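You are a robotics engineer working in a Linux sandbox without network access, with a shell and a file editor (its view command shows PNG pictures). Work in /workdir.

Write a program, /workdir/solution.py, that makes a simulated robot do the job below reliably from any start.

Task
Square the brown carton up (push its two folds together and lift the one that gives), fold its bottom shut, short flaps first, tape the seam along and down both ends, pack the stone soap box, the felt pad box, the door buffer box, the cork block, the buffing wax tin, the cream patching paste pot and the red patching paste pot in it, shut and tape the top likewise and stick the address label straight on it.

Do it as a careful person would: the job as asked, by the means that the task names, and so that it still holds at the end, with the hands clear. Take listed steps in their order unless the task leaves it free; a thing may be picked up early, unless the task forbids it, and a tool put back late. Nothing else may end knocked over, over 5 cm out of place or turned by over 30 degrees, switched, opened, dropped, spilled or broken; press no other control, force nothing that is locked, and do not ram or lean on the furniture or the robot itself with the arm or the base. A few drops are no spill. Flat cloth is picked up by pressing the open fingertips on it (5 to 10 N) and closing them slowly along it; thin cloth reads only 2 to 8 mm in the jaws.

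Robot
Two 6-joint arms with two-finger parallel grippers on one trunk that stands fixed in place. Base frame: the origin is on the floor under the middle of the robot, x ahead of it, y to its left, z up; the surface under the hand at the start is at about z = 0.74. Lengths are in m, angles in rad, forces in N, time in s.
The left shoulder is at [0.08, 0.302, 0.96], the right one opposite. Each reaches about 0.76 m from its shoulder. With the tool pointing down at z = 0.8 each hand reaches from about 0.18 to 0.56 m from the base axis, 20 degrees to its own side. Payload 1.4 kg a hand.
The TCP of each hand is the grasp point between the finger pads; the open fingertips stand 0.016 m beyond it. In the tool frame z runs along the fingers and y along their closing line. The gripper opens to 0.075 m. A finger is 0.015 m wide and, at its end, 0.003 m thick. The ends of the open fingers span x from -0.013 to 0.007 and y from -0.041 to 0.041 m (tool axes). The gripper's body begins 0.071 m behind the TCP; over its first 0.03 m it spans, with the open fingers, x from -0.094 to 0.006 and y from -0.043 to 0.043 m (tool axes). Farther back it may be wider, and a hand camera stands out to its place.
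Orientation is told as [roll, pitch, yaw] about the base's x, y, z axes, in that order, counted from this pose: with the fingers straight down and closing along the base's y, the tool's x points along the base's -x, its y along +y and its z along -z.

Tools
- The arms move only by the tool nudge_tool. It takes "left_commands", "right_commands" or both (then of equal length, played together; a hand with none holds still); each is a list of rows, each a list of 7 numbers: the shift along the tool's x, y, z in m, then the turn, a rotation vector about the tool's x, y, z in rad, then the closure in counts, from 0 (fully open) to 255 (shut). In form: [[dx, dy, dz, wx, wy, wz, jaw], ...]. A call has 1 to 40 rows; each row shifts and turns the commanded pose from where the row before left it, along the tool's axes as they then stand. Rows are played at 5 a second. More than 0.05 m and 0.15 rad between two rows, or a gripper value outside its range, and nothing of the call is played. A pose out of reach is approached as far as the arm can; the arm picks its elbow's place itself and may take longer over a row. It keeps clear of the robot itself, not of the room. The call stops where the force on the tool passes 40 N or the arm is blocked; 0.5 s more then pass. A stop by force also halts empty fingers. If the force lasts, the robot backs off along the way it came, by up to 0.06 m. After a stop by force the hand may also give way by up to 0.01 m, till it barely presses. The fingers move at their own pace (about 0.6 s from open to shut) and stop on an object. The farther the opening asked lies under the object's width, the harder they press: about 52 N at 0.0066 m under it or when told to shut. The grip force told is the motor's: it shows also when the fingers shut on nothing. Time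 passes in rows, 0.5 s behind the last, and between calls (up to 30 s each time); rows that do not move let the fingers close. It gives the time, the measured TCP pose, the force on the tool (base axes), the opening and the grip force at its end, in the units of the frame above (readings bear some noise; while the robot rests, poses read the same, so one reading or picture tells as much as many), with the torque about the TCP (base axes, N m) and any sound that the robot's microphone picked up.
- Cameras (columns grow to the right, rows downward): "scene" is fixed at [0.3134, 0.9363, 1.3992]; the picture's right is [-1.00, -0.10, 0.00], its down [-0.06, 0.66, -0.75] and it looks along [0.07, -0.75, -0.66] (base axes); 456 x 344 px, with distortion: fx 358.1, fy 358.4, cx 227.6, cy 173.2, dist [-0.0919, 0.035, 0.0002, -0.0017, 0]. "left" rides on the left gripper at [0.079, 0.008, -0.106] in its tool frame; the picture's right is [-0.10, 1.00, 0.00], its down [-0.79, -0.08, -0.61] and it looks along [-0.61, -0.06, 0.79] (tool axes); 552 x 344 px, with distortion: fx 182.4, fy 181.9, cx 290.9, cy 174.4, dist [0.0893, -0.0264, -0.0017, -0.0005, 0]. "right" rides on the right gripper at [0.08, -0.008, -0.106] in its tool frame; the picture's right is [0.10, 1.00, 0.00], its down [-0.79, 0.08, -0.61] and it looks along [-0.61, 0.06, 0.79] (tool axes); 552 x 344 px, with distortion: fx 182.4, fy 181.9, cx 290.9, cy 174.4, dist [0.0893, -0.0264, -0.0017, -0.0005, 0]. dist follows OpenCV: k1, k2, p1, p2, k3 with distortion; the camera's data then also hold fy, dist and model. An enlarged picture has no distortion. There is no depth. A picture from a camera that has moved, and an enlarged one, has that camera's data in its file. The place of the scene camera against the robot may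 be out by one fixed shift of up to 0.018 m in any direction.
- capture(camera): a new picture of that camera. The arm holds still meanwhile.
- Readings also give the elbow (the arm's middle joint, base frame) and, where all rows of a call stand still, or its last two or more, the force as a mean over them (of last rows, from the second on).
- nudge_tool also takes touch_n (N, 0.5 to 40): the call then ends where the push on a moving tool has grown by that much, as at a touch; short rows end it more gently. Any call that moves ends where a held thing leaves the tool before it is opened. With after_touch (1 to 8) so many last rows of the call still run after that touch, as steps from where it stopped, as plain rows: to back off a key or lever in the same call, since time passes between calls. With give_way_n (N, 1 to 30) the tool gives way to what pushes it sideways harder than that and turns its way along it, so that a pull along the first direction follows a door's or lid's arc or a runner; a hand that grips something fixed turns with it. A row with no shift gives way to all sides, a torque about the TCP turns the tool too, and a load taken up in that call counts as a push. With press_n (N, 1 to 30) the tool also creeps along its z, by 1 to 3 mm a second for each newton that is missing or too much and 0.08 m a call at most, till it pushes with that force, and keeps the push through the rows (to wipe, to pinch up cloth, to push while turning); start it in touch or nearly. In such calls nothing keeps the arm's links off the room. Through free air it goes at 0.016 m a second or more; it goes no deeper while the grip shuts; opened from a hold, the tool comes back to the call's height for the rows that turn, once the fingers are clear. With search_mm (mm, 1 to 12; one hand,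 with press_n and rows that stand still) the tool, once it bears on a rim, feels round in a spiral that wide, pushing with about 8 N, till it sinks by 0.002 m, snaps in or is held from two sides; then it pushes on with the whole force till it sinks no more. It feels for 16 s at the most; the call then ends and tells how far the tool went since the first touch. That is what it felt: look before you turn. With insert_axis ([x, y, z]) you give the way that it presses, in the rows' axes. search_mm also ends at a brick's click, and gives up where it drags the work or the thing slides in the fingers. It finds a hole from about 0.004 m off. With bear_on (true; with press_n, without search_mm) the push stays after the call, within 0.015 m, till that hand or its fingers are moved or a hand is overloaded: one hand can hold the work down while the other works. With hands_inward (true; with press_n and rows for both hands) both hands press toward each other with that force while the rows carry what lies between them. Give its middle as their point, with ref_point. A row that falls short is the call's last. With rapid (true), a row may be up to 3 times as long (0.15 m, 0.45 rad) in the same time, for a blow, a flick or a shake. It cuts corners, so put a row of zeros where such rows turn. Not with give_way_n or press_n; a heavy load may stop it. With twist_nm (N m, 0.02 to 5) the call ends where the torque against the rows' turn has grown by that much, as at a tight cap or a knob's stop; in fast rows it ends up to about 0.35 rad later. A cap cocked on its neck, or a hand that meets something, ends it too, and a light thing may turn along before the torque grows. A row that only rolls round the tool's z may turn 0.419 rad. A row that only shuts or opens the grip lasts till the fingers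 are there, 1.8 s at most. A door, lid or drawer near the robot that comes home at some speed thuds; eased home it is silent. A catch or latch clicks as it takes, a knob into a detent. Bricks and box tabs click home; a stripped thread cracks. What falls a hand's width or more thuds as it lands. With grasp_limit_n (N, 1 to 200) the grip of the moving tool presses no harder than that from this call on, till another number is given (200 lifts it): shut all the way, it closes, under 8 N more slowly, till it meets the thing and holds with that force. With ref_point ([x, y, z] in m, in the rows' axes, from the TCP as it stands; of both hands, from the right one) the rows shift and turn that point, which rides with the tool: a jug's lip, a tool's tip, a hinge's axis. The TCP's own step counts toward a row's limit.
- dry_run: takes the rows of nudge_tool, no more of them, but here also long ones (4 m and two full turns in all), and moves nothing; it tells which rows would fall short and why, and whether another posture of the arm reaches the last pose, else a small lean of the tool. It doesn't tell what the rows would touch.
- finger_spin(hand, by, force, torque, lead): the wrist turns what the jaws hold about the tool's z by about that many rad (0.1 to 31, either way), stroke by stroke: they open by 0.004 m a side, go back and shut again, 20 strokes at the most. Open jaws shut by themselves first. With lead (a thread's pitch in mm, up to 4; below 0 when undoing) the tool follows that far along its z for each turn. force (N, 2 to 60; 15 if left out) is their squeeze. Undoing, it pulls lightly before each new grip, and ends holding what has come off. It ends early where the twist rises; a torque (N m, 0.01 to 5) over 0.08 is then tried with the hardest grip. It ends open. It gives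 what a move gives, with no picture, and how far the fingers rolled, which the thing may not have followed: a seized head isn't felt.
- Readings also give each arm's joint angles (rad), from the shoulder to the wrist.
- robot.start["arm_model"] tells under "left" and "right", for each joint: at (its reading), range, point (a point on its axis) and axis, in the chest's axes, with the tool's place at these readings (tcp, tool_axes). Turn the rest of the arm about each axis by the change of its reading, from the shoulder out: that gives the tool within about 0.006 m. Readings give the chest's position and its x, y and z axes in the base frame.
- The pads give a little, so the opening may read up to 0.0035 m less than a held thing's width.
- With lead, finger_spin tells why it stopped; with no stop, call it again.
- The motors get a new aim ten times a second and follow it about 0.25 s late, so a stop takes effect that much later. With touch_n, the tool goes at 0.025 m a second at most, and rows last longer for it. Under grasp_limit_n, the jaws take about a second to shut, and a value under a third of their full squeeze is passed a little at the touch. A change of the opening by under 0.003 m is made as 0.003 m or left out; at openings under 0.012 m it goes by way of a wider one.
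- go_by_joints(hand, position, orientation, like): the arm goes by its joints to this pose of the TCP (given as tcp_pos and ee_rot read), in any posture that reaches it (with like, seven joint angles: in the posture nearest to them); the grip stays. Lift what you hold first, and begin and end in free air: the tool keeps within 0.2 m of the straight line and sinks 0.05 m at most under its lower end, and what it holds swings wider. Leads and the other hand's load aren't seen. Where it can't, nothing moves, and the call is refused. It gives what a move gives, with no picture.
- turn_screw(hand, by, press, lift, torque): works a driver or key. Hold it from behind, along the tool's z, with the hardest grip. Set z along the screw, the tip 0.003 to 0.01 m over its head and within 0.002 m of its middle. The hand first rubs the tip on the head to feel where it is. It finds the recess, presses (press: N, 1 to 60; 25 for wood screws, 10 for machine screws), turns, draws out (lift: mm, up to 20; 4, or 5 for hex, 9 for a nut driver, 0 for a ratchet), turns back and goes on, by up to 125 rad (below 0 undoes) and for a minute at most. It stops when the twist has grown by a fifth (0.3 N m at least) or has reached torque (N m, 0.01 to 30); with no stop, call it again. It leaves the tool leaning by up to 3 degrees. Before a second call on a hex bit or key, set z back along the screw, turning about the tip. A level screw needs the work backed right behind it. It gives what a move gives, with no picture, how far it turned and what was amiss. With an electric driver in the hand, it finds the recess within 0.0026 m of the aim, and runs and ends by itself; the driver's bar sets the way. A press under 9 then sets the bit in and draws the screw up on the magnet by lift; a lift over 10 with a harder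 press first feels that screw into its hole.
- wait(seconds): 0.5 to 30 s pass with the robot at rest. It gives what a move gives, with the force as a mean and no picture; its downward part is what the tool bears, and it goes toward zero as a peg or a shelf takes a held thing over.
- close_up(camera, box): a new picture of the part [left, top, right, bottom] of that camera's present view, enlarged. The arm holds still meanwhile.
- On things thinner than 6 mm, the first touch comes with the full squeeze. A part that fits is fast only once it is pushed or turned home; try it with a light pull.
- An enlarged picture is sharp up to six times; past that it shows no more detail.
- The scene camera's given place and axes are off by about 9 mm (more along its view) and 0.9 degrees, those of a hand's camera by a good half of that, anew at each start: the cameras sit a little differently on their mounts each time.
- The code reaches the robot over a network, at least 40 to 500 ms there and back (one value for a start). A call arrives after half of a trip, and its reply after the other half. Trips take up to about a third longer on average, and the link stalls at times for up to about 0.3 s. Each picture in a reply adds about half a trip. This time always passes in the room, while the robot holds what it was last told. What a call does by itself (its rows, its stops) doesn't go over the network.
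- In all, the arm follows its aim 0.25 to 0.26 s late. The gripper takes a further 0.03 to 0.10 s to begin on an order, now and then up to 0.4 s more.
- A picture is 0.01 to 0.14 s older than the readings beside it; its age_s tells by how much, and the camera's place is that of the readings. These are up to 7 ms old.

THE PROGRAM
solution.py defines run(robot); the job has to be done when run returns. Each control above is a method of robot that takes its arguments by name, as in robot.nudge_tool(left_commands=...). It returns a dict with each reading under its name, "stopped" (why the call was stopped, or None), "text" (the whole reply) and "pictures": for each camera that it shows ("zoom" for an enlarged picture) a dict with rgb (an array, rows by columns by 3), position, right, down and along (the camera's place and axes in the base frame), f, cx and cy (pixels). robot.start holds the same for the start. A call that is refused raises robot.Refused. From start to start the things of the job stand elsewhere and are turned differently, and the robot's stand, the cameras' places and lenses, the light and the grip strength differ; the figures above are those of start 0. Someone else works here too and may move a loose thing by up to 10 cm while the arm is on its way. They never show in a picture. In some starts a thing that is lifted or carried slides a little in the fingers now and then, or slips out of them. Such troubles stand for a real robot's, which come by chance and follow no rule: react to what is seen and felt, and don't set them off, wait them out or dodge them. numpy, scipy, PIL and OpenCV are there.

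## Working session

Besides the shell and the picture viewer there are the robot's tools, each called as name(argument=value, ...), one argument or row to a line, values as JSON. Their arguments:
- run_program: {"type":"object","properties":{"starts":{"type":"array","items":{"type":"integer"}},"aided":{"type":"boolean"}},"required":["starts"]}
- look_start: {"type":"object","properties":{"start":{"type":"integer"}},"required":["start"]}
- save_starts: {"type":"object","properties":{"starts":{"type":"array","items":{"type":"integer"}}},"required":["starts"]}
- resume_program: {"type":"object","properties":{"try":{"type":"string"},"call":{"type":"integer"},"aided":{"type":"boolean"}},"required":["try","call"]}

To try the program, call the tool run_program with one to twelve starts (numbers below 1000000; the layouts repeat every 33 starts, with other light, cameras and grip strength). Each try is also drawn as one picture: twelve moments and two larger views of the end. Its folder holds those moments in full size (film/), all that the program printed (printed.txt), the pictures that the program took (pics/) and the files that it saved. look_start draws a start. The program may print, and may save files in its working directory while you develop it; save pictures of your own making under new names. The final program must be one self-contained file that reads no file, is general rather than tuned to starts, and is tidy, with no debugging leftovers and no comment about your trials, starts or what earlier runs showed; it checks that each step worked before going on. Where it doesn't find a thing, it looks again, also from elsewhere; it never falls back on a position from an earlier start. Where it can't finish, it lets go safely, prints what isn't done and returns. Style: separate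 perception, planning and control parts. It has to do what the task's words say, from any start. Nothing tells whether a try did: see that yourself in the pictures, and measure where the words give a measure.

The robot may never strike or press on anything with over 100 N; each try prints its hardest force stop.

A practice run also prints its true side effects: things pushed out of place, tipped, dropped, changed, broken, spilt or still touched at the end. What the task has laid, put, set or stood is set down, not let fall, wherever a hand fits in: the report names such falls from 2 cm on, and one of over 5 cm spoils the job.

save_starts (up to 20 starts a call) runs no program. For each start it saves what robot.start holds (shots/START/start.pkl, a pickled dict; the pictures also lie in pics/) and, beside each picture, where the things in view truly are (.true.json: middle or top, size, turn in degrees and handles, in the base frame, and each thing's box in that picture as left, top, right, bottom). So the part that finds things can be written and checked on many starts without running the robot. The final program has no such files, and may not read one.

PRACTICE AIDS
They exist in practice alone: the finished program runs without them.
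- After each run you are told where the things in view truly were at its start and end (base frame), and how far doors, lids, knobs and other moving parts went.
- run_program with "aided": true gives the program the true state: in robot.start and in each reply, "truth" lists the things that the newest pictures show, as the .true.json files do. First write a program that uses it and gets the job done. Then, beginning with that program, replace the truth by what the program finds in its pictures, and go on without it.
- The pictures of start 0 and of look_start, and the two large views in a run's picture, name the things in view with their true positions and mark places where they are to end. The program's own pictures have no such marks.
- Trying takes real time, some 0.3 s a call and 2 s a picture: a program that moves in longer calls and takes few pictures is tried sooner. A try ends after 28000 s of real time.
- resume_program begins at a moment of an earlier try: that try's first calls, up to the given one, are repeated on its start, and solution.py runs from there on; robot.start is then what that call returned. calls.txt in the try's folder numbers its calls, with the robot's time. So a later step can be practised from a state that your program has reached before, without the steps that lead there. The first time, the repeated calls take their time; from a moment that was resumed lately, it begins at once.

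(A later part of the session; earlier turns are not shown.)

```bash
cd /workdir; cat src/00_head.py src/10_geometry.py src/15_things.py src/20_control.py
```

```text
"""Square a flat carton up, shut and tape its bottom, pack it, shut and tape its top and label it.

The file has five parts:
  geometry    small helpers, the arm's kinematics and the sizes of the things
  control     moving the two soft arms to true poses, and taking pictures
  perception  calibrating the arms on the bench's grain and finding the things in pictures
  planning    hand poses for each step and free places on the bench
  the job     the steps in their order, each checked before the next
"""
import itertools

import cv2
import numpy as np
from scipy.spatial.distance import cdist
from scipy.spatial.transform import Rotation

# ======================================================================================================================
# Geometry
# ======================================================================================================================

X, Y, Z = np.eye(3)
ZERO = np.zeros(3)
HANDS = ('left', 'right')
SIDE = {'left': 1.0, 'right': -1.0}
BENCH = 0.74

# The arm: joint ranges, link lengths, and the TCP as seen from the wrist's centre (tool axes).
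LIMITS = np.array([[-2.583, 3.019], [-1.535, 2.059], [0.035, 3.054], [-1.535, 1.535], [0.035, 3.106], [-2.059, 2.059]])
UPPER, FORE, FORE_RISE, WRIST = 0.264, float(np.hypot(0.245, 0.06)), float(np.arctan2(0.06, 0.245)), 0.074
HAND = np.array([0.044, 0.0, 0.1663])
TIP = np.array([0.0, 0.0, 0.016])
CAMERA = np.array([0.08, 0.0, -0.106])
CAMERA_CUBE = np.array([0.088, 0.0, -0.124])
FINGER_END = np.array([0.0065, 0.003, 0.0])      # half the size of the shut fingers' end
OPEN = 0.075
DOWN = np.diag([-1.0, 1.0, -1.0])


def rad(degrees):
    return np.radians(degrees)


def sind(degrees):
    return np.sin(np.radians(degrees))


def cosd(degrees):
    return np.cos(np.radians(degrees))


def tand(degrees):
    return np.tan(np.radians(degrees))


def wrap(degrees, period=360.0):
    return (degrees + period / 2) % period - period / 2


def norm(v):
    return float(np.linalg.norm(v))


def unit(v):
    v = np.asarray(v, float)
    return v / np.linalg.norm(v)


def cross(a, b):
    return np.array([a[1] * b[2] - a[2] * b[1], a[2] * b[0] - a[0] * b[2], a[0] * b[1] - a[1] * b[0]])


def about_x(angle):
    c, s = np.cos(angle), np.sin(angle)
    return np.array([[1, 0, 0], [0, c, -s], [0, s, c]])


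def about_y(angle):
    c, s = np.cos(angle), np.sin(angle)
    return np.array([[c, 0, s], [0, 1, 0], [-s, 0, c]])


def about_z(angle):
    c, s = np.cos(angle), np.sin(angle)
    return np.array([[c, -s, 0], [s, c, 0], [0, 0, 1]])


def turned(vector):
    return Rotation.from_rotvec(vector).as_matrix()


def rotvec(matrix):
    return Rotation.from_matrix(matrix).as_rotvec()


def angle_between(a, b):
    return float(np.arccos(np.clip(((a * b).sum() - 1) / 2, -1, 1)))


def heading(degrees):
    return np.array([cosd(degrees), sind(degrees), 0.0])


def bearing(v):
    return float(np.degrees(np.arctan2(v[1], v[0])))


def at_height(point, z):
    return np.array([point[0], point[1], z])


def facing(yaw=0.0, pitch=0.0, roll=0.0, spin=0.0):
    """Tool axes from degrees: fingers down, then pitched along the heading yaw and rolled to its left."""
    return about_z(rad(yaw)) @ about_y(-rad(pitch)) @ about_x(rad(roll)) @ about_z(rad(spin)) @ DOWN


def pointing(along, camera_side):
    """Tool axes with the fingers along one direction and the camera as near to another as can be."""
    z = unit(along)
    x = unit(camera_side - z * (z @ camera_side))
    return np.column_stack([x, cross(z, x), z])


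def with_point(point, axes, local=TIP):
    """The tool pose that puts a point of the tool (by default the fingertips' middle) on a point of the room."""
    return np.asarray(point, float) - axes @ local, axes


def shifted(pose, by):
    return pose[0] + by, pose[1]


def between(a, b, part):
    return a[0] + (b[0] - a[0]) * part, turned(rotvec(b[1] @ a[1].T) * part) @ a[1]


def shoulder_of(hand):
    return np.array([0.06, 0.3 * SIDE[hand], 0.96])


def chain(hand, q):
    """The pivots and axes of the six joints, and the tool pose."""
    s = SIDE[hand]
    base = about_z(-s * q[0])
    shoulder = shoulder_of(hand) + base[:, 0] * 0.02
    elbow = shoulder + (base @ about_y(q[1]))[:, 2] * UPPER
    wrist = elbow + base @ about_y(q[1] + q[2] - np.pi / 2) @ [0.245, 0, 0.06]
    pitched = base @ about_y(q[1] + q[2] + q[3] - np.pi / 2)
    centre = wrist + pitched[:, 0] * WRIST
    swung = pitched @ about_z(s * (q[4] - np.pi / 2))
    axes = swung @ about_x(-s * q[5]) @ np.array([[0, 0, 1.0], [0, 1, 0], [-1, 0, 0]])
    pivots = np.array([shoulder_of(hand), shoulder, elbow, wrist, centre, centre])
    joint_axes = np.array([-s * Z, base[:, 1], base[:, 1], base[:, 1], s * pitched[:, 2], -s * swung[:, 0]])
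    return pivots, joint_axes, (centre + axes @ HAND, axes)


def solve_arm(hand, pose):
    """Elbow-up joint angles for a tool pose, and their least margin to a limit (below zero: out of reach)."""
    s = SIDE[hand]
    centre = pose[0] - pose[1] @ HAND - shoulder_of(hand)
    yaw = np.arctan2(centre[1], centre[0])
    local = about_z(-yaw) @ pose[1]
    swing = np.arcsin(np.clip(local[1, 2], -1, 1))
    pitch = np.arctan2(-local[2, 2], local[0, 2])
    if pitch < -np.pi / 2:
        pitch += 2 * np.pi
    rest = (about_y(pitch) @ about_z(swing)).T @ local
    out = np.hypot(centre[0], centre[1]) - 0.02 - WRIST * np.cos(pitch)
    up = centre[2] + WRIST * np.sin(pitch)
    slack = UPPER + FORE - np.hypot(out, up)
    span = np.clip(np.hypot(out, up), 0.03, UPPER + FORE - 1e-6)
    lift = np.arctan2(out, up) - np.arccos((UPPER ** 2 + span ** 2 - FORE ** 2) / (2 * UPPER * span))
    bend = np.pi - np.arccos((UPPER ** 2 + FORE ** 2 - span ** 2) / (2 * UPPER * FORE)) + FORE_RISE
    q = np.array([-s * yaw, lift, bend, pitch - lift - bend + np.pi / 2, np.pi / 2 + s * swing,
                  -s * np.arctan2(rest[2, 1], rest[1, 1])])
    return q, float(min(np.min(q - LIMITS[:, 0]), np.min(LIMITS[:, 1] - q), slack * 10))


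def reach_margin(hand, pose):
    return solve_arm(hand, pose)[1]


def joint_torques(hand, q, loads=()):
    """The moment about each joint of the arm's own weight, and that of forces [(force, tool point)] it exerts."""
    pivots, joint_axes, (tcp, axes) = chain(hand, q)
    masses = [(1, 1.47, (pivots[1] + pivots[2]) / 2), (2, 0.98, (pivots[2] + pivots[3]) / 2),
              (3, 0.47, (pivots[3] + pivots[4]) / 2), (4, 0.4, pivots[4] + axes[:, 2] * 0.02),
              (5, 0.7, pivots[4] + axes @ [0.01, 0, 0.09])]
    weight = np.zeros(6)
    for j in range(1, 6):
        lever = sum(mass * (middle - pivots[j]) for link, mass, middle in masses if link >= j)
        weight[j] = 9.81 * (lever[0] * joint_axes[j][1] - lever[1] * joint_axes[j][0])
    exerted = np.zeros(6)
    for force, point in loads:
        exerted += np.cross(joint_axes, tcp + axes @ point - pivots) @ force
    return weight, exerted


def hand_hull(opening):
    """Balls (tool point, radius) that cover the fingers, the gripper's body and the camera."""
    balls = [(*CAMERA_CUBE, 0.02), (0.045, 0, -0.11, 0.01), (-0.045, 0, -0.125, 0.042)]
    half = opening / 2
    for side in (-1, 1):
        balls += [(0, side * (half + 0.002), 0.011, 0.005), (-0.008, side * (half + 0.004), -0.012, 0.01),
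                  (-0.03, side * (half + 0.004), -0.025, 0.01), (-0.008, side * (half + 0.01), -0.045, 0.014),
                  (-0.05, side * (half + 0.01), -0.047, 0.014), (-0.078, side * (half + 0.014), -0.066, 0.014),
                  (-0.008, side * (half + 0.014), -0.07, 0.014), (-0.008, side * 0.03, -0.08, 0.014),
                  (-0.082, side * 0.03, -0.08, 0.014)]
    return np.array(balls)


def arm_balls(hand, pose, hull):
    """Middles and radii of balls that cover the hand, the wrist with its motor, the forearm and the elbow."""
    pivots, joint_axes, _ = chain(hand, solve_arm(hand, pose)[0])
    elbow, wrist, centre = pivots[2:5]
    crook = wrist + turned(joint_axes[1] * FORE_RISE) @ unit(elbow - wrist) * 0.245
    links = [centre, centre + joint_axes[4] * SIDE[hand] * 0.06, wrist, (2 * wrist + crook) / 3, (wrist + 2 * crook) / 3,
             crook, elbow]
    return (np.vstack([pose[0] + hull[:, :3] @ pose[1].T, links]),
            np.append(hull[:, 3], [0.045, 0.04, 0.045, 0.045, 0.045, 0.055, 0.055]))


# The carton: half the distances between its walls' middles, and its other sizes.
HALF_LENGTH, HALF_WIDTH, WALL, FLAP, CARD = 0.112, 0.0765, 0.101, 0.0755, 0.0035
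END_WALL = 0.15
SHORT_FLAPS, LONG_FLAPS = ('left', 'right'), ('far', 'near')
RIM = {'bottom': BENCH + 0.1765, 'top': BENCH + 0.1045}           # the long flaps' hinges while that end is up
SHORT_DROP = 0.004                                                # the short flaps' hinges lie that much lower
FLAT_HALF, FLAT_TOP = 0.185, BENCH + 0.011                        # the flat carton
FLAT_WALL = 0.075                                                 # how far left of its middle is that of its lower long wall

# The tape gun lying on its side, as (left, far) from its roll's middle; far is from the handle to the roll.
HANDLE_LEFT, HANDLE_HEIGHT, GUN_HEIGHT = -0.027, BENCH + 0.025, BENCH + 0.029
CARRY_GRIP, WORK_GRIP = -0.10, -0.085
ROLLER_AT, ROLLER = (-0.060, 0.107), 0.0115
ROLL, HUB, ROLL_TOP = 0.054, 0.036, BENCH + 0.053
GUN_WEIGHT, GOOD_WEIGHT = 4.0, 0.8
TAIL = 0.055                                                      # how far the tape runs down each end

# The label on its feeder, whose middle lies beyond the label's.
LABEL_LENGTH, LABEL_WIDTH, FEEDER_TOP, FEEDER_BEYOND = 0.114, 0.076, BENCH + 0.075, 0.0265

# The bench, and the leaflet that leans back on it.
BENCH_HALF, BOARD_LENGTH, BOARD_LEAN, BOARD_TOP = 0.654, 0.42, 0.135, BENCH + 0.265


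class Place:
    """A place on the bench with a heading: far is along it, left is across it."""

    def __init__(self, centre, yaw):
        self.centre, self.yaw = at_height(centre, BENCH), float(yaw)
        self.far, self.left = heading(yaw), heading(yaw + 90)

    def at(self, left=0.0, far=0.0, z=BENCH):
        return at_height(self.centre + self.left * left + self.far * far, z)

    def moved(self, left=0.0, far=0.0):
        return Place(self.at(left, far), self.yaw)

    def near(self, other, distance, degrees, period=360):
        return norm(other.centre - self.centre) < distance and abs(wrap(other.yaw - self.yaw, period)) < degrees

    def toward(self, other, part):
        return Place(self.centre + (other.centre - self.centre) * part, self.yaw + wrap(other.yaw - self.yaw) * part)


class Block:
    """An upright box on the bench that the arms keep clear of; its upright edges may be rounded."""

    def __init__(self, place, half_left, half_far, top, rounding=0.0):
        self.place, self.half, self.top, self.rounding = place, np.array([half_left, half_far]), top, rounding

    def level_distances(self, points):
        offsets = points - self.place.centre
        beyond = np.abs(np.stack([offsets @ self.place.left, offsets @ self.place.far], -1)) - self.half + self.rounding
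        return np.linalg.norm(np.maximum(beyond, 0), axis=-1) + np.minimum(beyond.max(-1), 0) - self.rounding

    def distances(self, points):
        level, up = self.level_distances(points), points[..., 2] - self.top
        return np.hypot(np.maximum(level, 0), np.maximum(up, 0)) + np.minimum(np.maximum(level, up), 0)


class Board(Block):
    """The leaflet: its face leans back from its lower edge."""

    def __init__(self, edge):
        super().__init__(edge.moved(0, 0.095), BOARD_LENGTH / 2, 0.1, BOARD_TOP)
        self.front = min(edge.at(side * BOARD_LENGTH / 2)[0] for side in (-1, 1))

    def distances(self, points):
        back = np.interp(points[..., 2:], [BENCH, BOARD_TOP], [0, 0.85 * BOARD_LEAN])
        return super().distances(points - self.place.far * back)


class Carton:
    """The squared carton. Its open end is up or, while it lies, toward the robot.

    end is 'bottom' or 'top': which that end is. Its flaps' angles are counted inward from straight."""

    def __init__(self, place, end, lying, **angles):
        self.place, self.end, self.lying = place, end, lying
        self.angles = {'shear': 0.0, 'left': 0.0, 'right': 0.0, 'far': 0.0, 'near': 0.0, **angles}

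    def changed(self, place=None, **angles):
        return Carton(place or self.place, self.end, self.lying, **{**self.angles, **angles})

    def near_edge(self):
        return -FLAP - WALL / 2 if self.lying else -HALF_WIDTH - CARD / 2

    def block(self):
        if self.lying:
            return Block(self.place, HALF_LENGTH + 0.005, WALL / 2 + FLAP, BENCH + 2 * HALF_WIDTH + CARD)
        flaps = [self.angles[name] for name in SHORT_FLAPS + LONG_FLAPS]
        return Block(self.place, HALF_LENGTH + 0.004 + FLAP * sind(max(0, -min(flaps))), HALF_WIDTH + 0.004,
                     RIM[self.end] + CARD + FLAP * max(0, *cosd(flaps)))

    def panels(self):
        """The corners (far, left, z) of each wall and flap, and which of its edges show."""
        far, left = HALF_WIDTH + 0.001, HALF_LENGTH + 0.001
        skew = far * tand(self.angles['shear'])
        ring = np.array([(far, left + skew, 0), (far, skew - left, 0), (-far, -left - skew, 0), (-far, left - skew, 0)])
        rim, panels = RIM[self.end], []
        for i, name in enumerate(('far', 'right', 'near', 'left')):
            a, b, angle = ring[i], ring[(i + 1) % 4], self.angles[name]
            hinge, bent = Z * (rim - SHORT_DROP * (i % 2)), abs(angle) > 15
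            flap = FLAP * (Z * cosd(angle) + unit(cross(b - a, Z)) * sind(angle))
            panels.append(([a + Z * BENCH, b + Z * BENCH, b + hinge, a + hinge], (0, 1, 2, 3) if bent else (0, 1, 3)))
            panels.append(([a + hinge, b + hinge, b + hinge + flap, a + hinge + flap], (1, 2, 3)))
        if self.lying:
            panels = [([(rim - WALL / 2 - z, y, BENCH + far + 0.001 + x) for x, y, z in corners], edges) for corners, edges in panels]
        elif self.end == 'top':
            panels.append((ring + Z * (BENCH + 0.004), ()))
        return panels


class Good:
    """One of the things to pack. Its place's heading is along its length."""

    def __init__(self, name, colour, length, width, height):
        self.name, self.colour, self.round = name, colour, length == width
        self.length, self.width, self.height = length, width, height

    def __str__(self):
        return self.name

    def block(self, place):
        return Block(place, self.width / 2, self.length / 2, BENCH + self.height, self.round * self.width / 2)

    def outline(self, place, z):
        turns = np.arange(0, 360, 15) if self.round else (45, 135, 225, 315)
        size = 0.5 if self.round else 0.5 ** 0.5
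        return np.array([place.at(size * self.width * sind(turn), size * self.length * cosd(turn), z) for turn in turns])


SOAP, FELT, BUFFERS, CORK, TIN, CREAM_POT, RED_POT = GOODS = [
    Good('stone soap box', 'blue', 0.075, 0.048, 0.028), Good('felt pad box', 'green', 0.062, 0.045, 0.032),
    Good('door buffer box', 'white', 0.055, 0.04, 0.025), Good('cork block', 'cork', 0.07, 0.045, 0.026),
    Good('buffing wax tin', 'yellow', 0.054, 0.054, 0.03), Good('cream patching paste pot', 'cream', 0.046, 0.046, 0.04),
    Good('red patching paste pot', 'clay', 0.046, 0.046, 0.04)]
TRUNK = Block(Place(ZERO, 0), 0.38, 0.14, 0.93)


def block_of(thing, place):
    """The block that a good, the 'flat' carton, the 'gun' or the 'label' on its feeder takes up."""
    if thing == 'flat':
        return Block(place, FLAT_HALF, WALL / 2 + FLAP, FLAT_TOP - 0.003)
    if thing == 'gun':
        return Block(place.moved(-0.008, -0.036), 0.063, 0.154, ROLL_TOP + 0.005, 0.03)
    if thing == 'label':
        return Block(place.moved(0, FEEDER_BEYOND - 0.012), 0.06, 0.073, FEEDER_TOP)
    return thing.block(place)


# ======================================================================================================================
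# Control
# ======================================================================================================================

FRICTION_LAG = rad([0.25, 0.15, 0.3, 0.7, 0.55, 0.55])      # how far each motor trails its aim,
LOAD_LAG = rad([0.05, 0.08, 0.1, 0.1, 0.1, 0.1])            # and how much more for each N m that it bears
MOTOR_STIFFNESS = np.array([80, 80, 80, 10, 10, 10.0])      # N m / rad
FULL_GRIP = 200


class Trouble(Exception):
    """A step that didn't work and couldn't be put right."""


class Stopped(Trouble):
    """A move that was cut short."""


class Dropped(Stopped):
    """The held thing has left the hand."""


class View:
    """One picture with its camera's lens and place."""

    def __init__(self, picture, camera):
        self.camera = camera
        self.rgb = np.ascontiguousarray(picture['rgb'])
        self.position = np.array(picture['position'], float)
        u, _, v = np.linalg.svd(np.array([picture['right'], picture['down'], picture['along']], float).T)
        self.axes = u @ v
        self.lens = np.array([[picture['f'], 0, picture['cx']], [0, picture.get('fy', picture['f']), picture['cy']],
                              [0, 0, 1.0]])
        self.distortion = np.array(picture.get('dist', np.zeros(5)), float)
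        self.joints = self.loads = self.opening = self.tool = self.other_arm = None

    def pixels(self, local):
        depth = np.maximum(local[..., 2], 1e-4)
        x, y = local[..., 0] / depth, local[..., 1] / depth
        r2 = np.minimum(x * x + y * y, 3.6)
        k1, k2, p1, p2, k3 = self.distortion
        gain = 1 + r2 * (k1 + r2 * (k2 + r2 * k3))
        u = x * gain + 2 * p1 * x * y + p2 * (r2 + 2 * x * x)
        v = y * gain + p1 * (r2 + 2 * y * y) + 2 * p2 * x * y
        return np.stack([self.lens[0, 0] * u + self.lens[0, 2], self.lens[1, 1] * v + self.lens[1, 2]], -1)

    def project(self, points):
        return self.pixels((np.asarray(points, float) - self.position) @ self.axes)

    def local_rays(self, pixels):
        pixels = np.asarray(pixels, float).reshape(-1, 1, 2)
        flat = cv2.undistortPointsIter(pixels, self.lens, self.distortion, None, None, (3, 30, 1e-8)).reshape(-1, 2)
        return np.column_stack([flat, np.ones(len(flat))])

    def on_level(self, pixels, z):
        rays = self.local_rays(pixels) @ self.axes.T
        return self.position + rays * ((z - self.position[2]) / rays[:, 2])[:, None]

    def sample(self, points, image=None, smooth=cv2.INTER_LINEAR):
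        """The picture (or an image of its size) at a 2-D array of points of the room; zero outside the view."""
        pixels = self.project(points).astype(np.float32)
        pixels[(points - self.position) @ self.axes[:, 2] < 0.01] = -10
        return cv2.remap(self.rgb if image is None else image, pixels[..., 0], pixels[..., 1], smooth)


class Arm:
    """One arm: how its readings differ from the truth, and what it was last told."""

    def __init__(self, hand, start):
        self.hand = hand
        self.offset = np.zeros(6)
        self.give = rad([0.0, 0.02, 0.17, 0.08, 0.0, 0.12])
        self.play = np.zeros(6)
        self.aim = self.read_pose(start)
        camera = View(start['pictures'][hand], hand)
        self.mount = self.aim[1].T @ (camera.position - self.aim[0]), self.aim[1].T @ camera.axes
        self.goal = self.aim
        self.lag, self.trim = np.zeros(6), np.zeros(6)
        self.opening = OPEN
        self.push, self.push_point = ZERO, TIP
        self.carried = []

    def read_pose(self, reply):
        axes = Rotation.from_euler('xyz', reply[self.hand + '_ee_rot']).as_matrix() @ DOWN
        return np.array(reply[self.hand + '_tcp_pos'], float), axes

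    def read_joints(self, reply):
        return (solve_arm(self.hand, self.read_pose(reply))[0] + np.delete(reply[self.hand + '_joint angles'], 2)) / 2

    def loads(self):
        return [(self.push, self.push_point)] + self.carried

    def bending(self, q, loads):
        """True joint angles less the read ones, the moment on each joint, and the loads' share of the motors' torque."""
        weight, exerted = joint_torques(self.hand, q, loads)
        moment = weight - exerted
        return self.offset + self.give * moment + self.play * np.tanh(moment / 0.05), moment, exerted

    def true_pose(self, q, loads):
        return chain(self.hand, q + self.bending(q, loads)[0])[2]

    def place_camera(self, view):
        view.tool = position, axes = self.true_pose(view.joints, view.loads)
        view.position, view.axes = position + axes @ self.mount[0], axes @ self.mount[1]

    def row_to(self, pose):
        """The nudge_tool row that brings the tool to a true pose, allowing for sag, friction and the loads."""
        q = solve_arm(self.hand, pose)[0]
        self.lag = np.clip(self.lag + (q - solve_arm(self.hand, self.goal)[0]) / 0.003, -1, 1)
        bending, moment, exerted = self.bending(q, self.loads())
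        aim = q - bending + self.lag * (FRICTION_LAG + LOAD_LAG * np.abs(moment)) + self.trim + exerted / MOTOR_STIFFNESS
        position, axes = chain(self.hand, np.clip(aim, LIMITS[:, 0] + 0.015, LIMITS[:, 1] - 0.015))[2]
        shift, turn = self.aim[1].T @ (position - self.aim[0]), rotvec(self.aim[1].T @ axes)
        part = min(1.0, 0.0495 / (norm(shift) + 1e-9), 0.149 / (norm(turn) + 1e-9))
        shift, turn = shift * part, turn * part
        self.aim = self.aim[0] + self.aim[1] @ shift, self.aim[1] @ turned(turn)
        self.goal = pose
        return [*map(float, shift), *map(float, turn), int(np.clip(round(255 * (1 - self.opening / OPEN)), 0, 255))]


def swing_poses(hand, start, goal, step, turn):
    """Through free air: the TCP goes straight while the wrist turns the way that its joints allow."""
    first, last = solve_arm(hand, start)[0], solve_arm(hand, goal)[0]

    def at(part):
        by_joints = chain(hand, first + (last - first) * part)[2]
        straight = start[0] + (goal[0] - start[0]) * part
        for blend in (1.0, 0.66, 0.33):
            found = by_joints[0] + (straight - by_joints[0]) * blend, by_joints[1]
            if reach_margin(hand, found) > 0.04:
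                return found
        return by_joints

    marks = [start] + [at(part) for part in np.linspace(0, 1, 13)[1:-1]] + [goal]
    cost = np.cumsum([0] + [max(norm(b[0] - a[0]) / step, angle_between(a[1], b[1]) / turn, 1e-6)
                            for a, b in zip(marks, marks[1:])])
    rows = int(np.ceil(cost[-1]))
    places = np.interp(np.arange(1, rows + 1) / rows * cost[-1], cost, np.arange(len(marks)))
    lower = np.minimum(places.astype(int), len(marks) - 2)
    return [between(marks[i], marks[i + 1], place - i) for i, place in zip(lower, places)]


class Path:
    """A way for one hand, row by row; each row is (pose, opening, push)."""

    def __init__(self, arm):
        self.hand = arm.hand
        self.pose, self.opening, self.push = arm.goal, arm.opening, arm.push
        self.rows = []

    def through(self, poses, opening=None, push=None):
        """Rows at these poses, over which the push changes evenly; a new opening is asked for at once."""
        first = self.push
        self.opening = self.opening if opening is None else opening
        self.push = first if push is None else np.asarray(push, float)
        for i, pose in enumerate(poses):
            self.rows.append((pose, self.opening, first + (self.push - first) * (i + 1) / len(poses)))
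        self.pose = poses[-1]
        return self

    def line(self, pose, step=0.03, turn=0.11, rows=1, **changes):
        pose = np.asarray(pose[0], float), pose[1]
        rows = max(rows, int(np.ceil(norm(pose[0] - self.pose[0]) / step)),
                   int(np.ceil(angle_between(pose[1], self.pose[1]) / turn)))
        return self.through([between(self.pose, pose, (i + 1) / rows) for i in range(rows)], **changes)

    def by(self, shift, **options):
        return self.line(shifted(self.pose, shift), **options)

    def hold(self, rows=1, **changes):
        return self.through([self.pose] * rows, **changes)

    def swing(self, pose, step=0.04, **changes):
        return self.through(swing_poses(self.hand, self.pose, (np.asarray(pose[0], float), pose[1]), step, 0.135), **changes)


class Rig:
    """The robot, spoken to in true poses."""

    def __init__(self, robot):
        self.robot = robot
        self.reply = robot.start
        self.arms = {hand: Arm(hand, robot.start) for hand in HANDS}
        self.lenses = {camera: View(picture, camera) for camera, picture in robot.start['pictures'].items()}

    def call(self, tool, **arguments):
        reply = getattr(self.robot, tool)(**arguments)
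        if 'left_tcp_pos' in reply:
            self.reply = reply
        return reply

    def pose(self, hand):
        arm = self.arms[hand]
        return arm.true_pose(arm.read_joints(self.reply), arm.loads())

    def tip(self, hand):
        position, axes = self.pose(hand)
        return position + axes @ TIP

    def miss(self, hand):
        """Where the fingertips are, less where they are meant to be."""
        goal = self.arms[hand].goal
        return self.tip(hand) - goal[0] - goal[1] @ TIP

    def width(self, hand):
        return self.reply[hand + '_gripper_width']

    def path(self, hand):
        return Path(self.arms[hand])

    def play(self, *paths, **options):
        """Play the paths together. Raises Stopped where they are cut short."""
        length = max(len(path.rows) for path in paths) + 1
        calls = int(np.ceil(length / 40))
        for rows in np.array_split(np.arange(length), calls):
            commands = {}
            for path in paths:
                arm = self.arms[path.hand]
                commands[path.hand + '_commands'] = out = []
                for i in rows:
                    pose, arm.opening, arm.push = path.rows[min(i, len(path.rows) - 1)]
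                    out.append(arm.row_to(pose))
            reply = self.call('nudge_tool', **commands, **options)
            short = [text for key, text in reply.items() if 'out of reach' in key]
            if reply['stopped'] or short:
                for path in paths:
                    self.start_afresh(path.hand)
                reason = reply['stopped'] or f'out of reach: {short[0]}'
                raise (Dropped if 'left the tool' in reason else Stopped)(reason)

    def start_afresh(self, hand):
        """After a call that was cut short, the robot's aim is where the hand stands."""
        arm = self.arms[hand]
        arm.aim, arm.push = arm.read_pose(self.reply), ZERO
        arm.lag, arm.trim = np.zeros(6), np.zeros(6)
        arm.goal = self.pose(hand)

    def settle(self, *hands, tolerance=0.002, tries=2):
        """In free air: correct what is left between the pose asked for and the pose read."""
        for _ in range(tries):
            off = [hand for hand in hands if norm(self.miss(hand)) > tolerance]
            if not off:
                return
            for hand in off:
                arm = self.arms[hand]
                error = solve_arm(hand, arm.goal)[0] - solve_arm(hand, self.pose(hand))[0]
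                large = np.abs(error) > 0.002
                arm.trim = arm.trim + np.where(large & (np.sign(error) * arm.lag > 0.9), 0.8 * error, 0)
                arm.lag = np.where(large, np.sign(error), arm.lag)
            self.play(*[self.path(hand).hold() for hand in off])

    def wait(self, seconds):
        self.call('wait', seconds=seconds)

    def look(self, camera, box=None):
        """A new picture, or an enlarged part [left, top, right, bottom] of the camera's view."""
        if box is None:
            view = View(self.call('capture', camera=camera)['pictures'][camera], camera)
        else:
            view = View(self.call('close_up', camera=camera, box=[int(v) for v in box])['pictures']['zoom'], camera)
        return self.placed(view) if camera in HANDS else view

    def placed(self, view):
        """A hand camera's view, given the place that this camera truly has now."""
        hand, other = view.camera, HANDS[view.camera == 'left']
        arm = self.arms[hand]
        view.joints, view.loads, view.opening = arm.read_joints(self.reply), arm.loads(), self.width(hand)
        view.other_arm = arm_balls(other, self.pose(other), hand_hull(self.width(other)))
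        arm.place_camera(view)
        return view
```

```bash
cd /workdir; cat src/50_planning.py
```

```text
# ======================================================================================================================
# Planning
# ======================================================================================================================

# Postures for the first look round, (x, y, z, pitch, roll, spin) for the left and the right hand.
SURVEY = [
    ((0.36, 0.33, 0.98, 20, 0, 0), (0.36, -0.33, 0.98, 20, 0, 0)),
    ((0.42, 0.13, 0.89, 21, 7, 61), (0.35, -0.28, 0.93, 34, -7, 105)),
    ((0.35, 0.47, 1.0, 26, -8, 129), (0.36, -0.09, 0.9, 26, 3, 117)),
    ((0.44, 0.36, 0.93, 51, -18, 70), (0.45, -0.05, 0.89, 9, -5, 138)),
    ((0.43, 0.44, 0.97, 1, 23, -1), (0.47, 0.01, 0.99, 27, 23, 94)),
    ((0.35, 0.35, 0.96, 11, 42, -56), (0.41, -0.04, 0.92, 14, 30, 107)),
    ((0.49, 0.49, 1.02, 24, -3, -75), (0.52, 0.0, 0.9, 22, 2, 129)),
    ((0.33, 0.33, 0.95, 16, -25, -84), (0.33, -0.04, 0.95, 37, -5, 110)),
    ((0.4, -0.04, 0.98, 13, -23, 16), (0.37, -0.49, 0.99, 15, 9, 33)),
    ((0.33, 0.08, 0.99, 44, 14, -100), (0.42, -0.38, 1.02, 18, 26, -83)),
    ((0.38, 0.09, 0.93, 8, -23, -123), (0.43, -0.47, 0.92, 27, 24, -132)),
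    ((0.48, -0.1, 0.99, 18, -36, -143), (0.39, -0.43, 0.92, 44, 12, -124)),
    ((0.53, 0.17, 1.0, 24, 0, 0), (0.53, -0.2, 1.0, 24, 0, 0)),
    ((0.52, 0.45, 1.0, 25, 0, 0), (0.51, -0.47, 1.0, 25, 0, 0)),
]
REST = {hand: (np.array([0.29, 0.2 * SIDE[hand], 1.03]), facing(-52 * SIDE[hand], 38)) for hand in HANDS}    # facing the carton
ASIDE = {hand: (np.array([0.36, 0.33 * SIDE[hand], 1.03]), facing(0, 35)) for hand in HANDS}
PAD, HOLD_DEPTH = np.array([-0.003, 0, 0.006]), 0.009      # the middle of the fingers' hold, and how far under a good's top
FOLD_OPENING, GUN_OPENING, LABEL_OPENING = 0.022, 0.065, 0.04
FOLD_HEIGHT = CARD + END_WALL * sind(2)
OVERBEND = 138
LABEL_ACROSS = -0.032             # the label's middle from the seam
FAR_TILT = -49                    # the gun's tilt that keeps its blade off the wall that the tape ends on

# For a quarter turn of the carton, by its open end and whether it lies: how far its far lower edge is from its place,
# and where the fingertips take it, as (far, up) from that edge.
ROLLS = {('bottom', True): (FLAP + WALL / 2, (-0.162, 0.122)), ('bottom', False): (HALF_WIDTH + CARD / 2, (-0.118, 0.148)),
         ('top', True): (WALL / 2 + CARD, (-0.098, 0.12))}


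class Stations:
    """Where the carton stands for each step: in reach of both arms, between the bench's edge and the leaflet."""

    def __init__(self, bench, front):
        edge = bench.centre[0]
        out, back = np.clip(edge - 0.3, 0, 0.03), np.clip(0.61 - front, 0, 0.03)
        self.flat = Place((0.46 - back, -0.015), 0)
        self.fold = Place((0.42 + out, 0), 14)
        self.tape = Place((0.45 + out - back / 2, -0.03), 52)
        self.rolls = [Place((max(x, edge + 0.04), 0), 0) for x in (0.37, 0.39)]
        self.pack = Place((0.425 + out, 0.03), 25)
        self.label = Place((0.44 + out, 0.07), 5)
        self.room = Block(Place((0.45, 0.005), 0), 0.24, 0.3, RIM['top'] + FLAP)
        spots = [at_height((x, y), BENCH) for x in np.arange(0.36, 0.62, 0.02) for y in np.arange(0.26, 0.64, 0.02)]
        self.spots = sorted((spot for spot in spots if on_bench(bench, spot) > 0.05), key=lambda spot: norm(spot[:2] - (0.42, 0.36)))


def on_bench(bench, point):
    """How far a point lies inside the bench's near edge and its ends."""
    return min((point - bench.centre) @ bench.far, BENCH_HALF - abs((point - bench.centre) @ bench.left))


def ease(hand, pose):
    """How far a pose is from the arm's limits, or its camera from the trunk and the bench; under zero it can't be had."""
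    camera = pose[0] + pose[1] @ CAMERA_CUBE
    return min(reach_margin(hand, pose), 10 * min(TRUNK.distances(camera) - 0.03, camera[2] - BENCH - 0.022))


def easiest(hand, ways, enough=0.15):
    """The first of these ways (lists of poses) that the arm follows with ease, or else the one it follows best."""
    best, most = None, -np.inf
    for way in ways:
        margin = min(ease(hand, pose) for pose in way)
        if margin > most:
            best, most = way, margin
        if margin > enough:
            break
    return best


def clearance(hand, pose, hull, blocks):
    middles, radii = arm_balls(hand, pose, hull)
    return min([(middles[:, 2] - BENCH - radii).min()] + [(block.distances(middles) - radii).min() for block in blocks])


def within_reach(hand, pose):
    """This pose, or one near it with the joints inside their ranges."""
    return chain(hand, np.clip(solve_arm(hand, pose)[0], LIMITS[:, 0] + [0.12, 0.12, 0.7, 0.12, 0.12, 0.12], LIMITS[:, 1] - 0.12))[2]


def clear_way(hand, start, goal, hull, blocks):
    """Poses to swing through, the goal last, so that the arm and what it holds pass the blocks."""
    wanted = min(0.02, clearance(hand, start, hull, blocks), clearance(hand, goal, hull, blocks)) - 0.003
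    homeward = unit(at_height(shoulder_of(hand) - (start[0] + goal[0]) / 2, 0))
    detours = [Z * up + homeward * back + cross(Z, homeward) * side for up in (0, 0.04, 0.08, 0.13, 0.2, 0.27)
               for back in (0, 0.05, 0.11) for side in (0, 0.08, -0.08)]
    best, most = None, -np.inf
    for detour in sorted(detours, key=norm):
        lifted = [within_reach(hand, shifted(end, detour)) for end in (start, goal)]
        for way in ([lifted[0], goal], [lifted[1], goal], [*lifted, goal]) if detour.any() else ([goal],):
            room = np.inf
            for pose in (pose for a, b in zip([start] + way, way) for pose in swing_poses(hand, a, b, 0.025, 0.135)):
                room = min(room, clearance(hand, pose, hull, blocks))
                if room <= most:
                    break
            if room > most:
                best, most = way, room
            if most >= wanted:
                return best
    return best


def backed(pose, by):
    return pose[0] - pose[1][:, 2] * by, pose[1]


def drag_way(hand, start, end):
    """Shut fingertips on the flat carton, from one place of it to another."""
    along = 0.135 if hand == 'left' else -0.095
    places = [start.toward(end, part) for part in np.linspace(0, 1, 8)]
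    return easiest(hand, ([with_point(place.at(along, 0, FLAT_TOP), facing(place.yaw, pitch, -roll * SIDE[hand]))
                           for place in places] for pitch in (0, -10, 10, 20, 30) for roll in (15, 25)))


def fold_way(flat, rise):
    """The right hand's pose for each angle of the end walls: one fingertip at the right fold, one over the top."""
    def pose(angle, pitch):
        fold = flat.at(END_WALL * (1 - cosd(angle)) - FLAT_HALF, 0, BENCH + CARD + END_WALL * sind(angle) + rise)
        axes = facing(flat.yaw, np.interp(angle, [30, 100], [0, pitch]), np.interp(angle, [20, 70], [28, 14]))
        return with_point(fold - Z * np.interp(angle, [2, 30], [0, 0.002]), axes, TIP - Y * FOLD_OPENING / 2)

    pitches = (0, 10, 20, 30, 40)
    margins = [min(reach_margin('right', pose(angle, pitch)) for angle in (60, 90, 120, 145)) for pitch in pitches]
    pitch = pitches[int(np.argmax(np.minimum(margins, 0.2)))]
    return lambda angle: pose(angle, pitch)


def clamp_ways(steps, grip):
    """Both hands' ways to move the carton clamped by its end walls between their shut fingertips.

    Each step is a place on the bench and a tilt away from the robot about it; grip is (far, up) from that place."""
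    def pose(hand, edge, tilt, pitch):
        inward = -SIDE[hand] * edge.left
        point = edge.at(SIDE[hand] * (HALF_LENGTH + CARD / 2 + FINGER_END[1]), grip[0] * cosd(tilt) + grip[1] * sind(tilt),
                        BENCH + grip[1] * cosd(tilt) - grip[0] * sind(tilt))
        ahead = edge.far * cosd(pitch) + Z * sind(pitch)
        return with_point(point, pointing(edge.far * sind(pitch) - Z * cosd(pitch) + inward * tand(28), -ahead))

    parts = np.linspace(0, 1, len(steps))
    pitches = [np.interp(parts, [0, 0.35, 0.9], marks) for marks in itertools.product((15, 30, 45, 0, 55), (10, 25), (15, 25, 35, 45))]
    return {hand: easiest(hand, ([pose(hand, *step, pitch) for step, pitch in zip(steps, series)] for series in pitches), 0.3)
            for hand in HANDS}


def slide_steps(start, end, tilt=0.0):
    count = 2 + int(max(norm(end.centre - start.centre) / 0.012, abs(wrap(end.yaw - start.yaw)) / 4))
    return [(start.toward(end, part), tilt) for part in np.linspace(0, 1, count)]


def roll_steps(start, rolled, end, grip):
    """A quarter turn about the carton's far lower edge, which is brought from start to rolled, and then to end."""
    raised = np.degrees(np.arctan2(-grip[0], grip[1])) - 12
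    return ([(start.toward(rolled, part), raised * min(1, 1.5 * part)) for part in np.linspace(0, 1, 13)] +
            [(rolled, tilt) for tilt in np.linspace(raised, 90, 19)[1:]] + slide_steps(rolled, end, 90)[1:])


class Flap:
    """How one hand's shut fingertips turn a flap, inward (sense 1) or outward, from the angle that it rests at.

    The left hand takes the left short flap and the far long one. Each hand reaches in from its own side with its camera
    outward: that way it fits between the long flaps."""

    def __init__(self, hand, carton, rim, short, rest, sense):
        self.short, self.rest, self.sense = short, rest, sense
        self.end, self.aside = carton.left * SIDE[hand], carton.far
        if short:
            self.outward, self.hinge = self.end, carton.at(HALF_LENGTH * SIDE[hand], 0.02, rim - SHORT_DROP)
        else:
            self.outward, self.hinge = carton.far * SIDE[hand], carton.at(0, HALF_WIDTH * SIDE[hand], rim)
            if hand == 'right':
                self.end, self.aside = -carton.far, -carton.left

    def touch(self, turn):
        """The hand's pose on the flap turned that far, and the push that usually bends it on from there."""
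        angle = self.rest + self.sense * turn
        lean, skew = (np.interp(angle, [90, 150], [38, 24]), 18) if self.short else (57, -12)
        axes = pointing(-Z - self.end * tand(lean) + self.aside * tand(skew), self.end)
        up, out = Z * cosd(angle) - self.outward * sind(angle), self.outward * cosd(angle) + Z * sind(angle)
        radius = np.interp(angle, [30, 150], [0.06, 0.054])
        point, face, lever = self.hinge + up * radius, out * self.sense, radius
        if self.sense * angle < 0 and self.sense > 0:
            point, face, lever = self.hinge + up * FLAP - Z * (FLAP - radius), self.outward, radius * cosd(angle / 2)
        elif self.sense < 0:
            point = point + face * (FLAP - radius) * tand(max(0, lean + angle))
        corner = np.clip(-0.02 * face @ axes, -FINGER_END, FINGER_END)
        moment = np.interp(turn, [0, 10, 22, 35, 70, 150], [0, 0.7, 1, 1, 0.82, 0.66]) * (0.29 if self.short else 0.45)
        return with_point(point + face * CARD / 2, axes, TIP + corner), -face * moment / lever

    def turn_at(self, tip, aimed):
        """How far the flap is turned, from where the fingertips have got to when they were aimed at another turn."""
        position, axes = self.touch(aimed)[0]
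        there, meant = (np.degrees(np.arctan2((self.hinge - point) @ self.outward, point[2] - self.hinge[2]))
                        for point in (tip, position + axes @ TIP))
        return aimed + self.sense * wrap(there - meant)


class Grasp:
    """The left hand on a good. The good squares itself to the jaws as they shut, so that roll and askew don't last.

    turn is from the good's length to the hand's heading, and shift is along that from its middle to the fingers."""

    def __init__(self, good, turn, pitch, shift, roll=0.0, askew=0.0):
        self.good, self.turn, self.pitch, self.shift, self.roll, self.askew = good, turn, pitch, shift, roll, askew
        self.span = good.length if turn % 180 == 90 else good.width
        self.opening = min(OPEN, self.span / cosd(askew) + 0.014 * tand(abs(askew)) + 0.02)

    def taking(self, place):
        point = at_height(place.centre + heading(place.yaw + self.turn) * self.shift, BENCH + self.good.height - HOLD_DEPTH)
        return with_point(point, facing(place.yaw + self.turn + self.askew, self.pitch, self.roll), PAD)

    def corners(self):
        """The held good's outline at its foot and its top, in tool axes."""
        place = Place(ZERO, 0)
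        position, axes = Grasp(self.good, self.turn, self.pitch, self.shift).taking(place)
        return (np.vstack([self.good.outline(place, BENCH + z) for z in (0, self.good.height)]) - position) @ axes

    def hull(self):
        corners = self.corners()[::6 if self.good.round else 1]
        return np.column_stack([corners + 0.2 * (corners.mean(0) - corners), np.full(len(corners), 0.01)])

    def setting(self, point, yaw, pitch, roll=0.0):
        """The hand's pose that has the good over a point, and its lowest edge level with it."""
        axes = facing(yaw, pitch, roll)
        position = with_point(point + heading(yaw) * self.shift, axes, PAD)[0]
        return at_height(position, point[2] - (self.corners() @ axes[2]).min()), axes


class Slot:
    """Where a good goes in the open carton, and how the hand has to lean to fit in there."""

    def __init__(self, along, across, floor, pitch, roll, shift=0.0, on=None):
        self.along, self.across, self.floor, self.pitch, self.roll, self.shift = along, across, floor, pitch, roll, shift
        self.on = on

    def way(self, carton, grasp):
        """From over the flaps down to the slot."""
        def pose(part, z, pitch):
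            return grasp.setting(carton.at(self.along * (0.6 + 0.4 * part), self.across * (0.5 + 0.5 * part), z),
                                 carton.yaw - 90, pitch, self.roll * (0.5 + 0.5 * part))

        return [easiest('left', ([pose(0, RIM['top'] + FLAP + 0.015, pitch)] for pitch in max(self.pitch, 5) + np.arange(0, 30, 5)))[0],
                pose(0, self.floor + 0.075, np.clip(self.pitch, 0, 28)), pose(0.2, self.floor + 0.04, min(self.pitch, 26)),
                pose(1, self.floor + 0.006, self.pitch), pose(1, self.floor, self.pitch)]


# The ends hold only low things: the short flaps swing far down into them as they are folded.
SLOTS = {SOAP: Slot(-0.066, -0.033, BENCH + 0.007, 28, -17, -0.01), CORK: Slot(-0.068, 0.035, BENCH + 0.007, 30, 18, -0.01),
         FELT: Slot(0.008, -0.031, BENCH + 0.005, 5, -13, 0.012), TIN: Slot(0.004, 0.032, BENCH + 0.004, 3, 18),
         BUFFERS: Slot(0.07, 0.018, BENCH + 0.007, -9, 10, 0.014),
         CREAM_POT: Slot(0.006, -0.029, BENCH + 0.037, 10, -11, on=FELT), RED_POT: Slot(0.004, 0.03, BENCH + 0.034, 10, 12, on=TIN)}


def hover(pose):
    """A little over a pose of the left hand, and nearer where the arm wouldn't reach that."""
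    homeward = unit(at_height(shoulder_of('left') - pose[0], 0))
    return easiest('left', ([shifted(pose, Z * 0.035 + homeward * back)] for back in (0, 0.006, 0.012, 0.018)), 0.06)[0]


def fits(pose, opening, blocks):
    """Whether the left hand can come down to this pose between the blocks."""
    if ease('left', pose) < (0.02 if pose[1][2, 2] > -0.7 else 0.08):
        return False
    middles, radii = arm_balls('left', pose, hand_hull(opening))
    return all((block.distances(middles) - radii).min() > 0.001 for block in blocks)


def find_grasp(good, place, blocks, to_pack):
    """The plainest grasp that fits: one that suits the good's slot, or else any that lifts it. None if there is none."""
    slot, radial = SLOTS[good], bearing(place.centre - shoulder_of('left'))
    if to_pack:
        leans = [(slot.pitch + off, slot.shift, abs(off) / 8) for off in (0, 6, 12, 17, -6, -12)]
    else:
        leans = [(pitch, shift, abs(pitch - 15) / 20 - shift * 60) for pitch in range(0, 54, 4)
                 for shift in (0, -0.15 * good.length, -0.3 * good.length)[:3 - 2 * good.round]]
    if good.round:
        turns = [(radial - place.yaw + off, 0, abs(off) / 90) for off in range(-105, 120, 15)]
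    else:
        turns = [(turn, askew, abs(askew) / 12 + abs(wrap(place.yaw + turn - radial)) / 180 + (turn % 180) / 60)
                 for turn in range(0, 360, 180 if to_pack or good.length > 0.065 else 90)
                 for askew in ((0, 15, -15, 30, -30) if turn % 180 == 0 else (0,))
                 if abs(wrap(place.yaw + turn + askew - radial)) < 115]
    choices = sorted((lean[2] + turn[2] + abs(roll) / 8, turn[0], *lean[:2], roll, turn[1])
                     for lean in leans for turn in turns for roll in ((0, 8, -8) if to_pack else (0, 8, -8, 16, -16)))
    for _, *choice in choices:
        grasp = Grasp(good, *choice)
        if fits(grasp.taking(place), grasp.opening, blocks):
            return grasp
    return None


def find_spot(grasp, spots, blocks, later_blocks, to_pack):
    """Where on the bench to set a held good down: its place and the hand's pose. None if no spot will do.

    With to_pack it has to be ready for its slot there, once the later blocks stand too."""
    good = grasp.good
    pitch = grasp.pitch - np.clip(grasp.pitch - SLOTS[good].pitch, -8, 8)
    for spot in spots:
        radial = bearing(spot - shoulder_of('left'))
        for off in (0, 35, -35, 70, -70):
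            place = Place(spot, radial + off - grasp.turn)
            outline = np.vstack([good.outline(place, BENCH), spot])
            if any(block.level_distances(outline).min() < 0.022 for block in blocks + later_blocks):
                continue
            pose = grasp.setting(spot, radial + off, pitch)
            if fits(pose, grasp.span + 0.02, blocks) and (not to_pack or fits(
                    Grasp(good, 0 if grasp.turn % 180 == 90 else grasp.turn, SLOTS[good].pitch + 6, SLOTS[good].shift).taking(place),
                    good.width + 0.02, blocks + later_blocks)):
                return place, pose
    return None


def handle_pose(gun, to_work):
    """The hand on the lying gun's handle: as it comes, or the other way round, as it has to be to work the gun."""
    grip = WORK_GRIP if to_work else CARRY_GRIP
    return gun.at(HANDLE_LEFT, grip, HANDLE_HEIGHT), facing(gun.yaw, 10 * to_work, 0, 180 * to_work)


def on_gun(left, far, to_work=True):
    """A point of the held gun's middle plane, in tool axes."""
    gun = Place(ZERO, 0)
    position, axes = handle_pose(gun, to_work)
    return axes.T @ (gun.at(left, far, GUN_HEIGHT) - position)


def gun_hull(to_work):
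    balls = [(*point, 0.026) for point in circle(0.029)[::3]] + [(-0.045, 0.06, 0.022), (-0.057, 0.1, 0.02), (HANDLE_LEFT, -0.178, 0.014)]
    return np.array([(*on_gun(left, far, to_work), radius) for left, far, radius in balls])


def find_gun_spot(bench, blocks):
    """A place right of the work where the gun lies so that the hand can take it either way round. None if there is none."""
    outline = [*circle(ROLL)[::2], (-0.071, 0.118), (-0.048, 0.118), (-0.071, 0.06), (-0.045, -0.06), (-0.039, -0.12),
               (-0.015, -0.12), (-0.039, -0.19), (-0.015, -0.19)]
    spots = [Place((x, y), yaw) for x in np.arange(0.26, 0.6, 0.015) for y in np.arange(-0.66, -0.34, 0.015) for yaw in range(20, 101, 10)]
    spots.sort(key=lambda spot: norm(spot.centre[:2] - (0.42, -0.42)) + abs(spot.yaw - 65) / 500)
    for room in (0.03, 0.02, 0.01):
        for spot in spots:
            points = np.array([spot.at(*point) for point in outline])
            if (points[:, 1].max() > -0.29 or on_bench(bench, spot.centre) < 0.03 + room or
                    min(block.level_distances(points).min() for block in blocks) < room):
                continue
            poses = [shifted(handle_pose(spot, to_work), Z * up) for to_work in (False, True) for up in (0, 0.09)]
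            if all(ease('right', pose) > 7 * room and clearance('right', pose, hand_hull(GUN_OPENING), blocks) > 0.003 for pose in poses):
                return spot
    return None


def roller_pose(carton, along, z, tilt):
    """The hand with the gun's roller over the seam, and the gun tilted from straight down toward the carton's left."""
    ahead = -Z * cosd(tilt) + carton.left * sind(tilt)
    gun = np.column_stack([ahead, cross(ahead, carton.far), -carton.far])
    return with_point(carton.at(along, 0, z), gun @ handle_pose(Place(ZERO, 0), True)[1], on_gun(*ROLLER_AT))


def seam_pose(carton, along, z):
    """The left hand's open fingertips on both long flaps."""
    def pose(lean):
        return with_point(carton.at(along, 0, z), pointing(-Z - carton.left * tand(lean), carton.left))

    return easiest('left', ([pose(lean)] for lean in (30, 25, 20, 15, 10, 0)))[0]


def steady_pose(carton, z):
    """The left hand's shut fingertips on the shut carton's far flap, with the arm low and out of the gun's way."""
    return easiest('left', ([with_point(carton.at(0.045, 0.051, z + 0.003), facing(yaw, 75, 0, 90))]
                            for yaw in (-90, -82, -75, -65)))[0]


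def peel_way(label, tilt, side):
    """The right hand's way to the label's free end, and on with it off the feeder; side is that of its camera."""
    pose = with_point(label.at(0, 0.013 - LABEL_LENGTH / 2, FEEDER_TOP),
                      pointing(label.far * cosd(tilt) - Z * sind(tilt), label.left * side))
    return [backed(pose, 0.045), pose] + [shifted(pose, (Z - label.far / 2) * up) for up in (0.02, 0.06, 0.12)]


def lay_way(carton, side):
    """The right hand's way that sets the hanging label's end on the near top flap, and lays the rest down from there."""
    axes, free = pointing(carton.left * cosd(32) - Z * sind(32), -carton.far * side), LABEL_LENGTH - 0.012
    way = [with_point(carton.at(LABEL_LENGTH / 2 - free * cosd(angle), LABEL_ACROSS, RIM['top'] + CARD / 2 + free * sind(angle)), axes)
           for angle in np.linspace(43, 4, 13)]
    return [shifted(way[0], Z * 0.03)] + way


def label_grip(label, carton):
    """The tilt and the side with which the right hand can both take the label and lay it."""
    def margin(grip):
        return min(ease('right', pose) for pose in peel_way(label, *grip) + lay_way(carton, grip[1]))

    return max(itertools.product((40, 48, 55, 32), (1, -1)), key=lambda grip: min(margin(grip), 0.15))


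def rub_pose(carton, along, up, lean):
    """The left hand's fingertips over the label."""
    return with_point(carton.at(along, LABEL_ACROSS, RIM['top'] + CARD / 2 + up), pointing(-Z - carton.left * tand(lean), carton.left))


def view_pose(point, axes, distance):
    """The hand's pose, with these axes, that has a point in the free middle of its camera's view."""
    return with_point(point, axes, CAMERA + distance * np.array([-sind(10), 0, cosd(10)]))


def view_poses(hand, point, distance, pitch):
    """Poses from which the hand's camera sees a point from different sides."""
    radial = bearing(point - shoulder_of(hand))
    return [within_reach(hand, view_pose(point, facing(radial + turn, pitch), distance)) for turn in (0, -40, 40)]


def end_view(carton, top):
    """The pose from which the right hand's camera sees the end wall that faces away from the robot."""
    return view_pose(carton.at(-0.08, 0, top - 0.01), facing(carton.yaw + 45, 35), 0.28)
```

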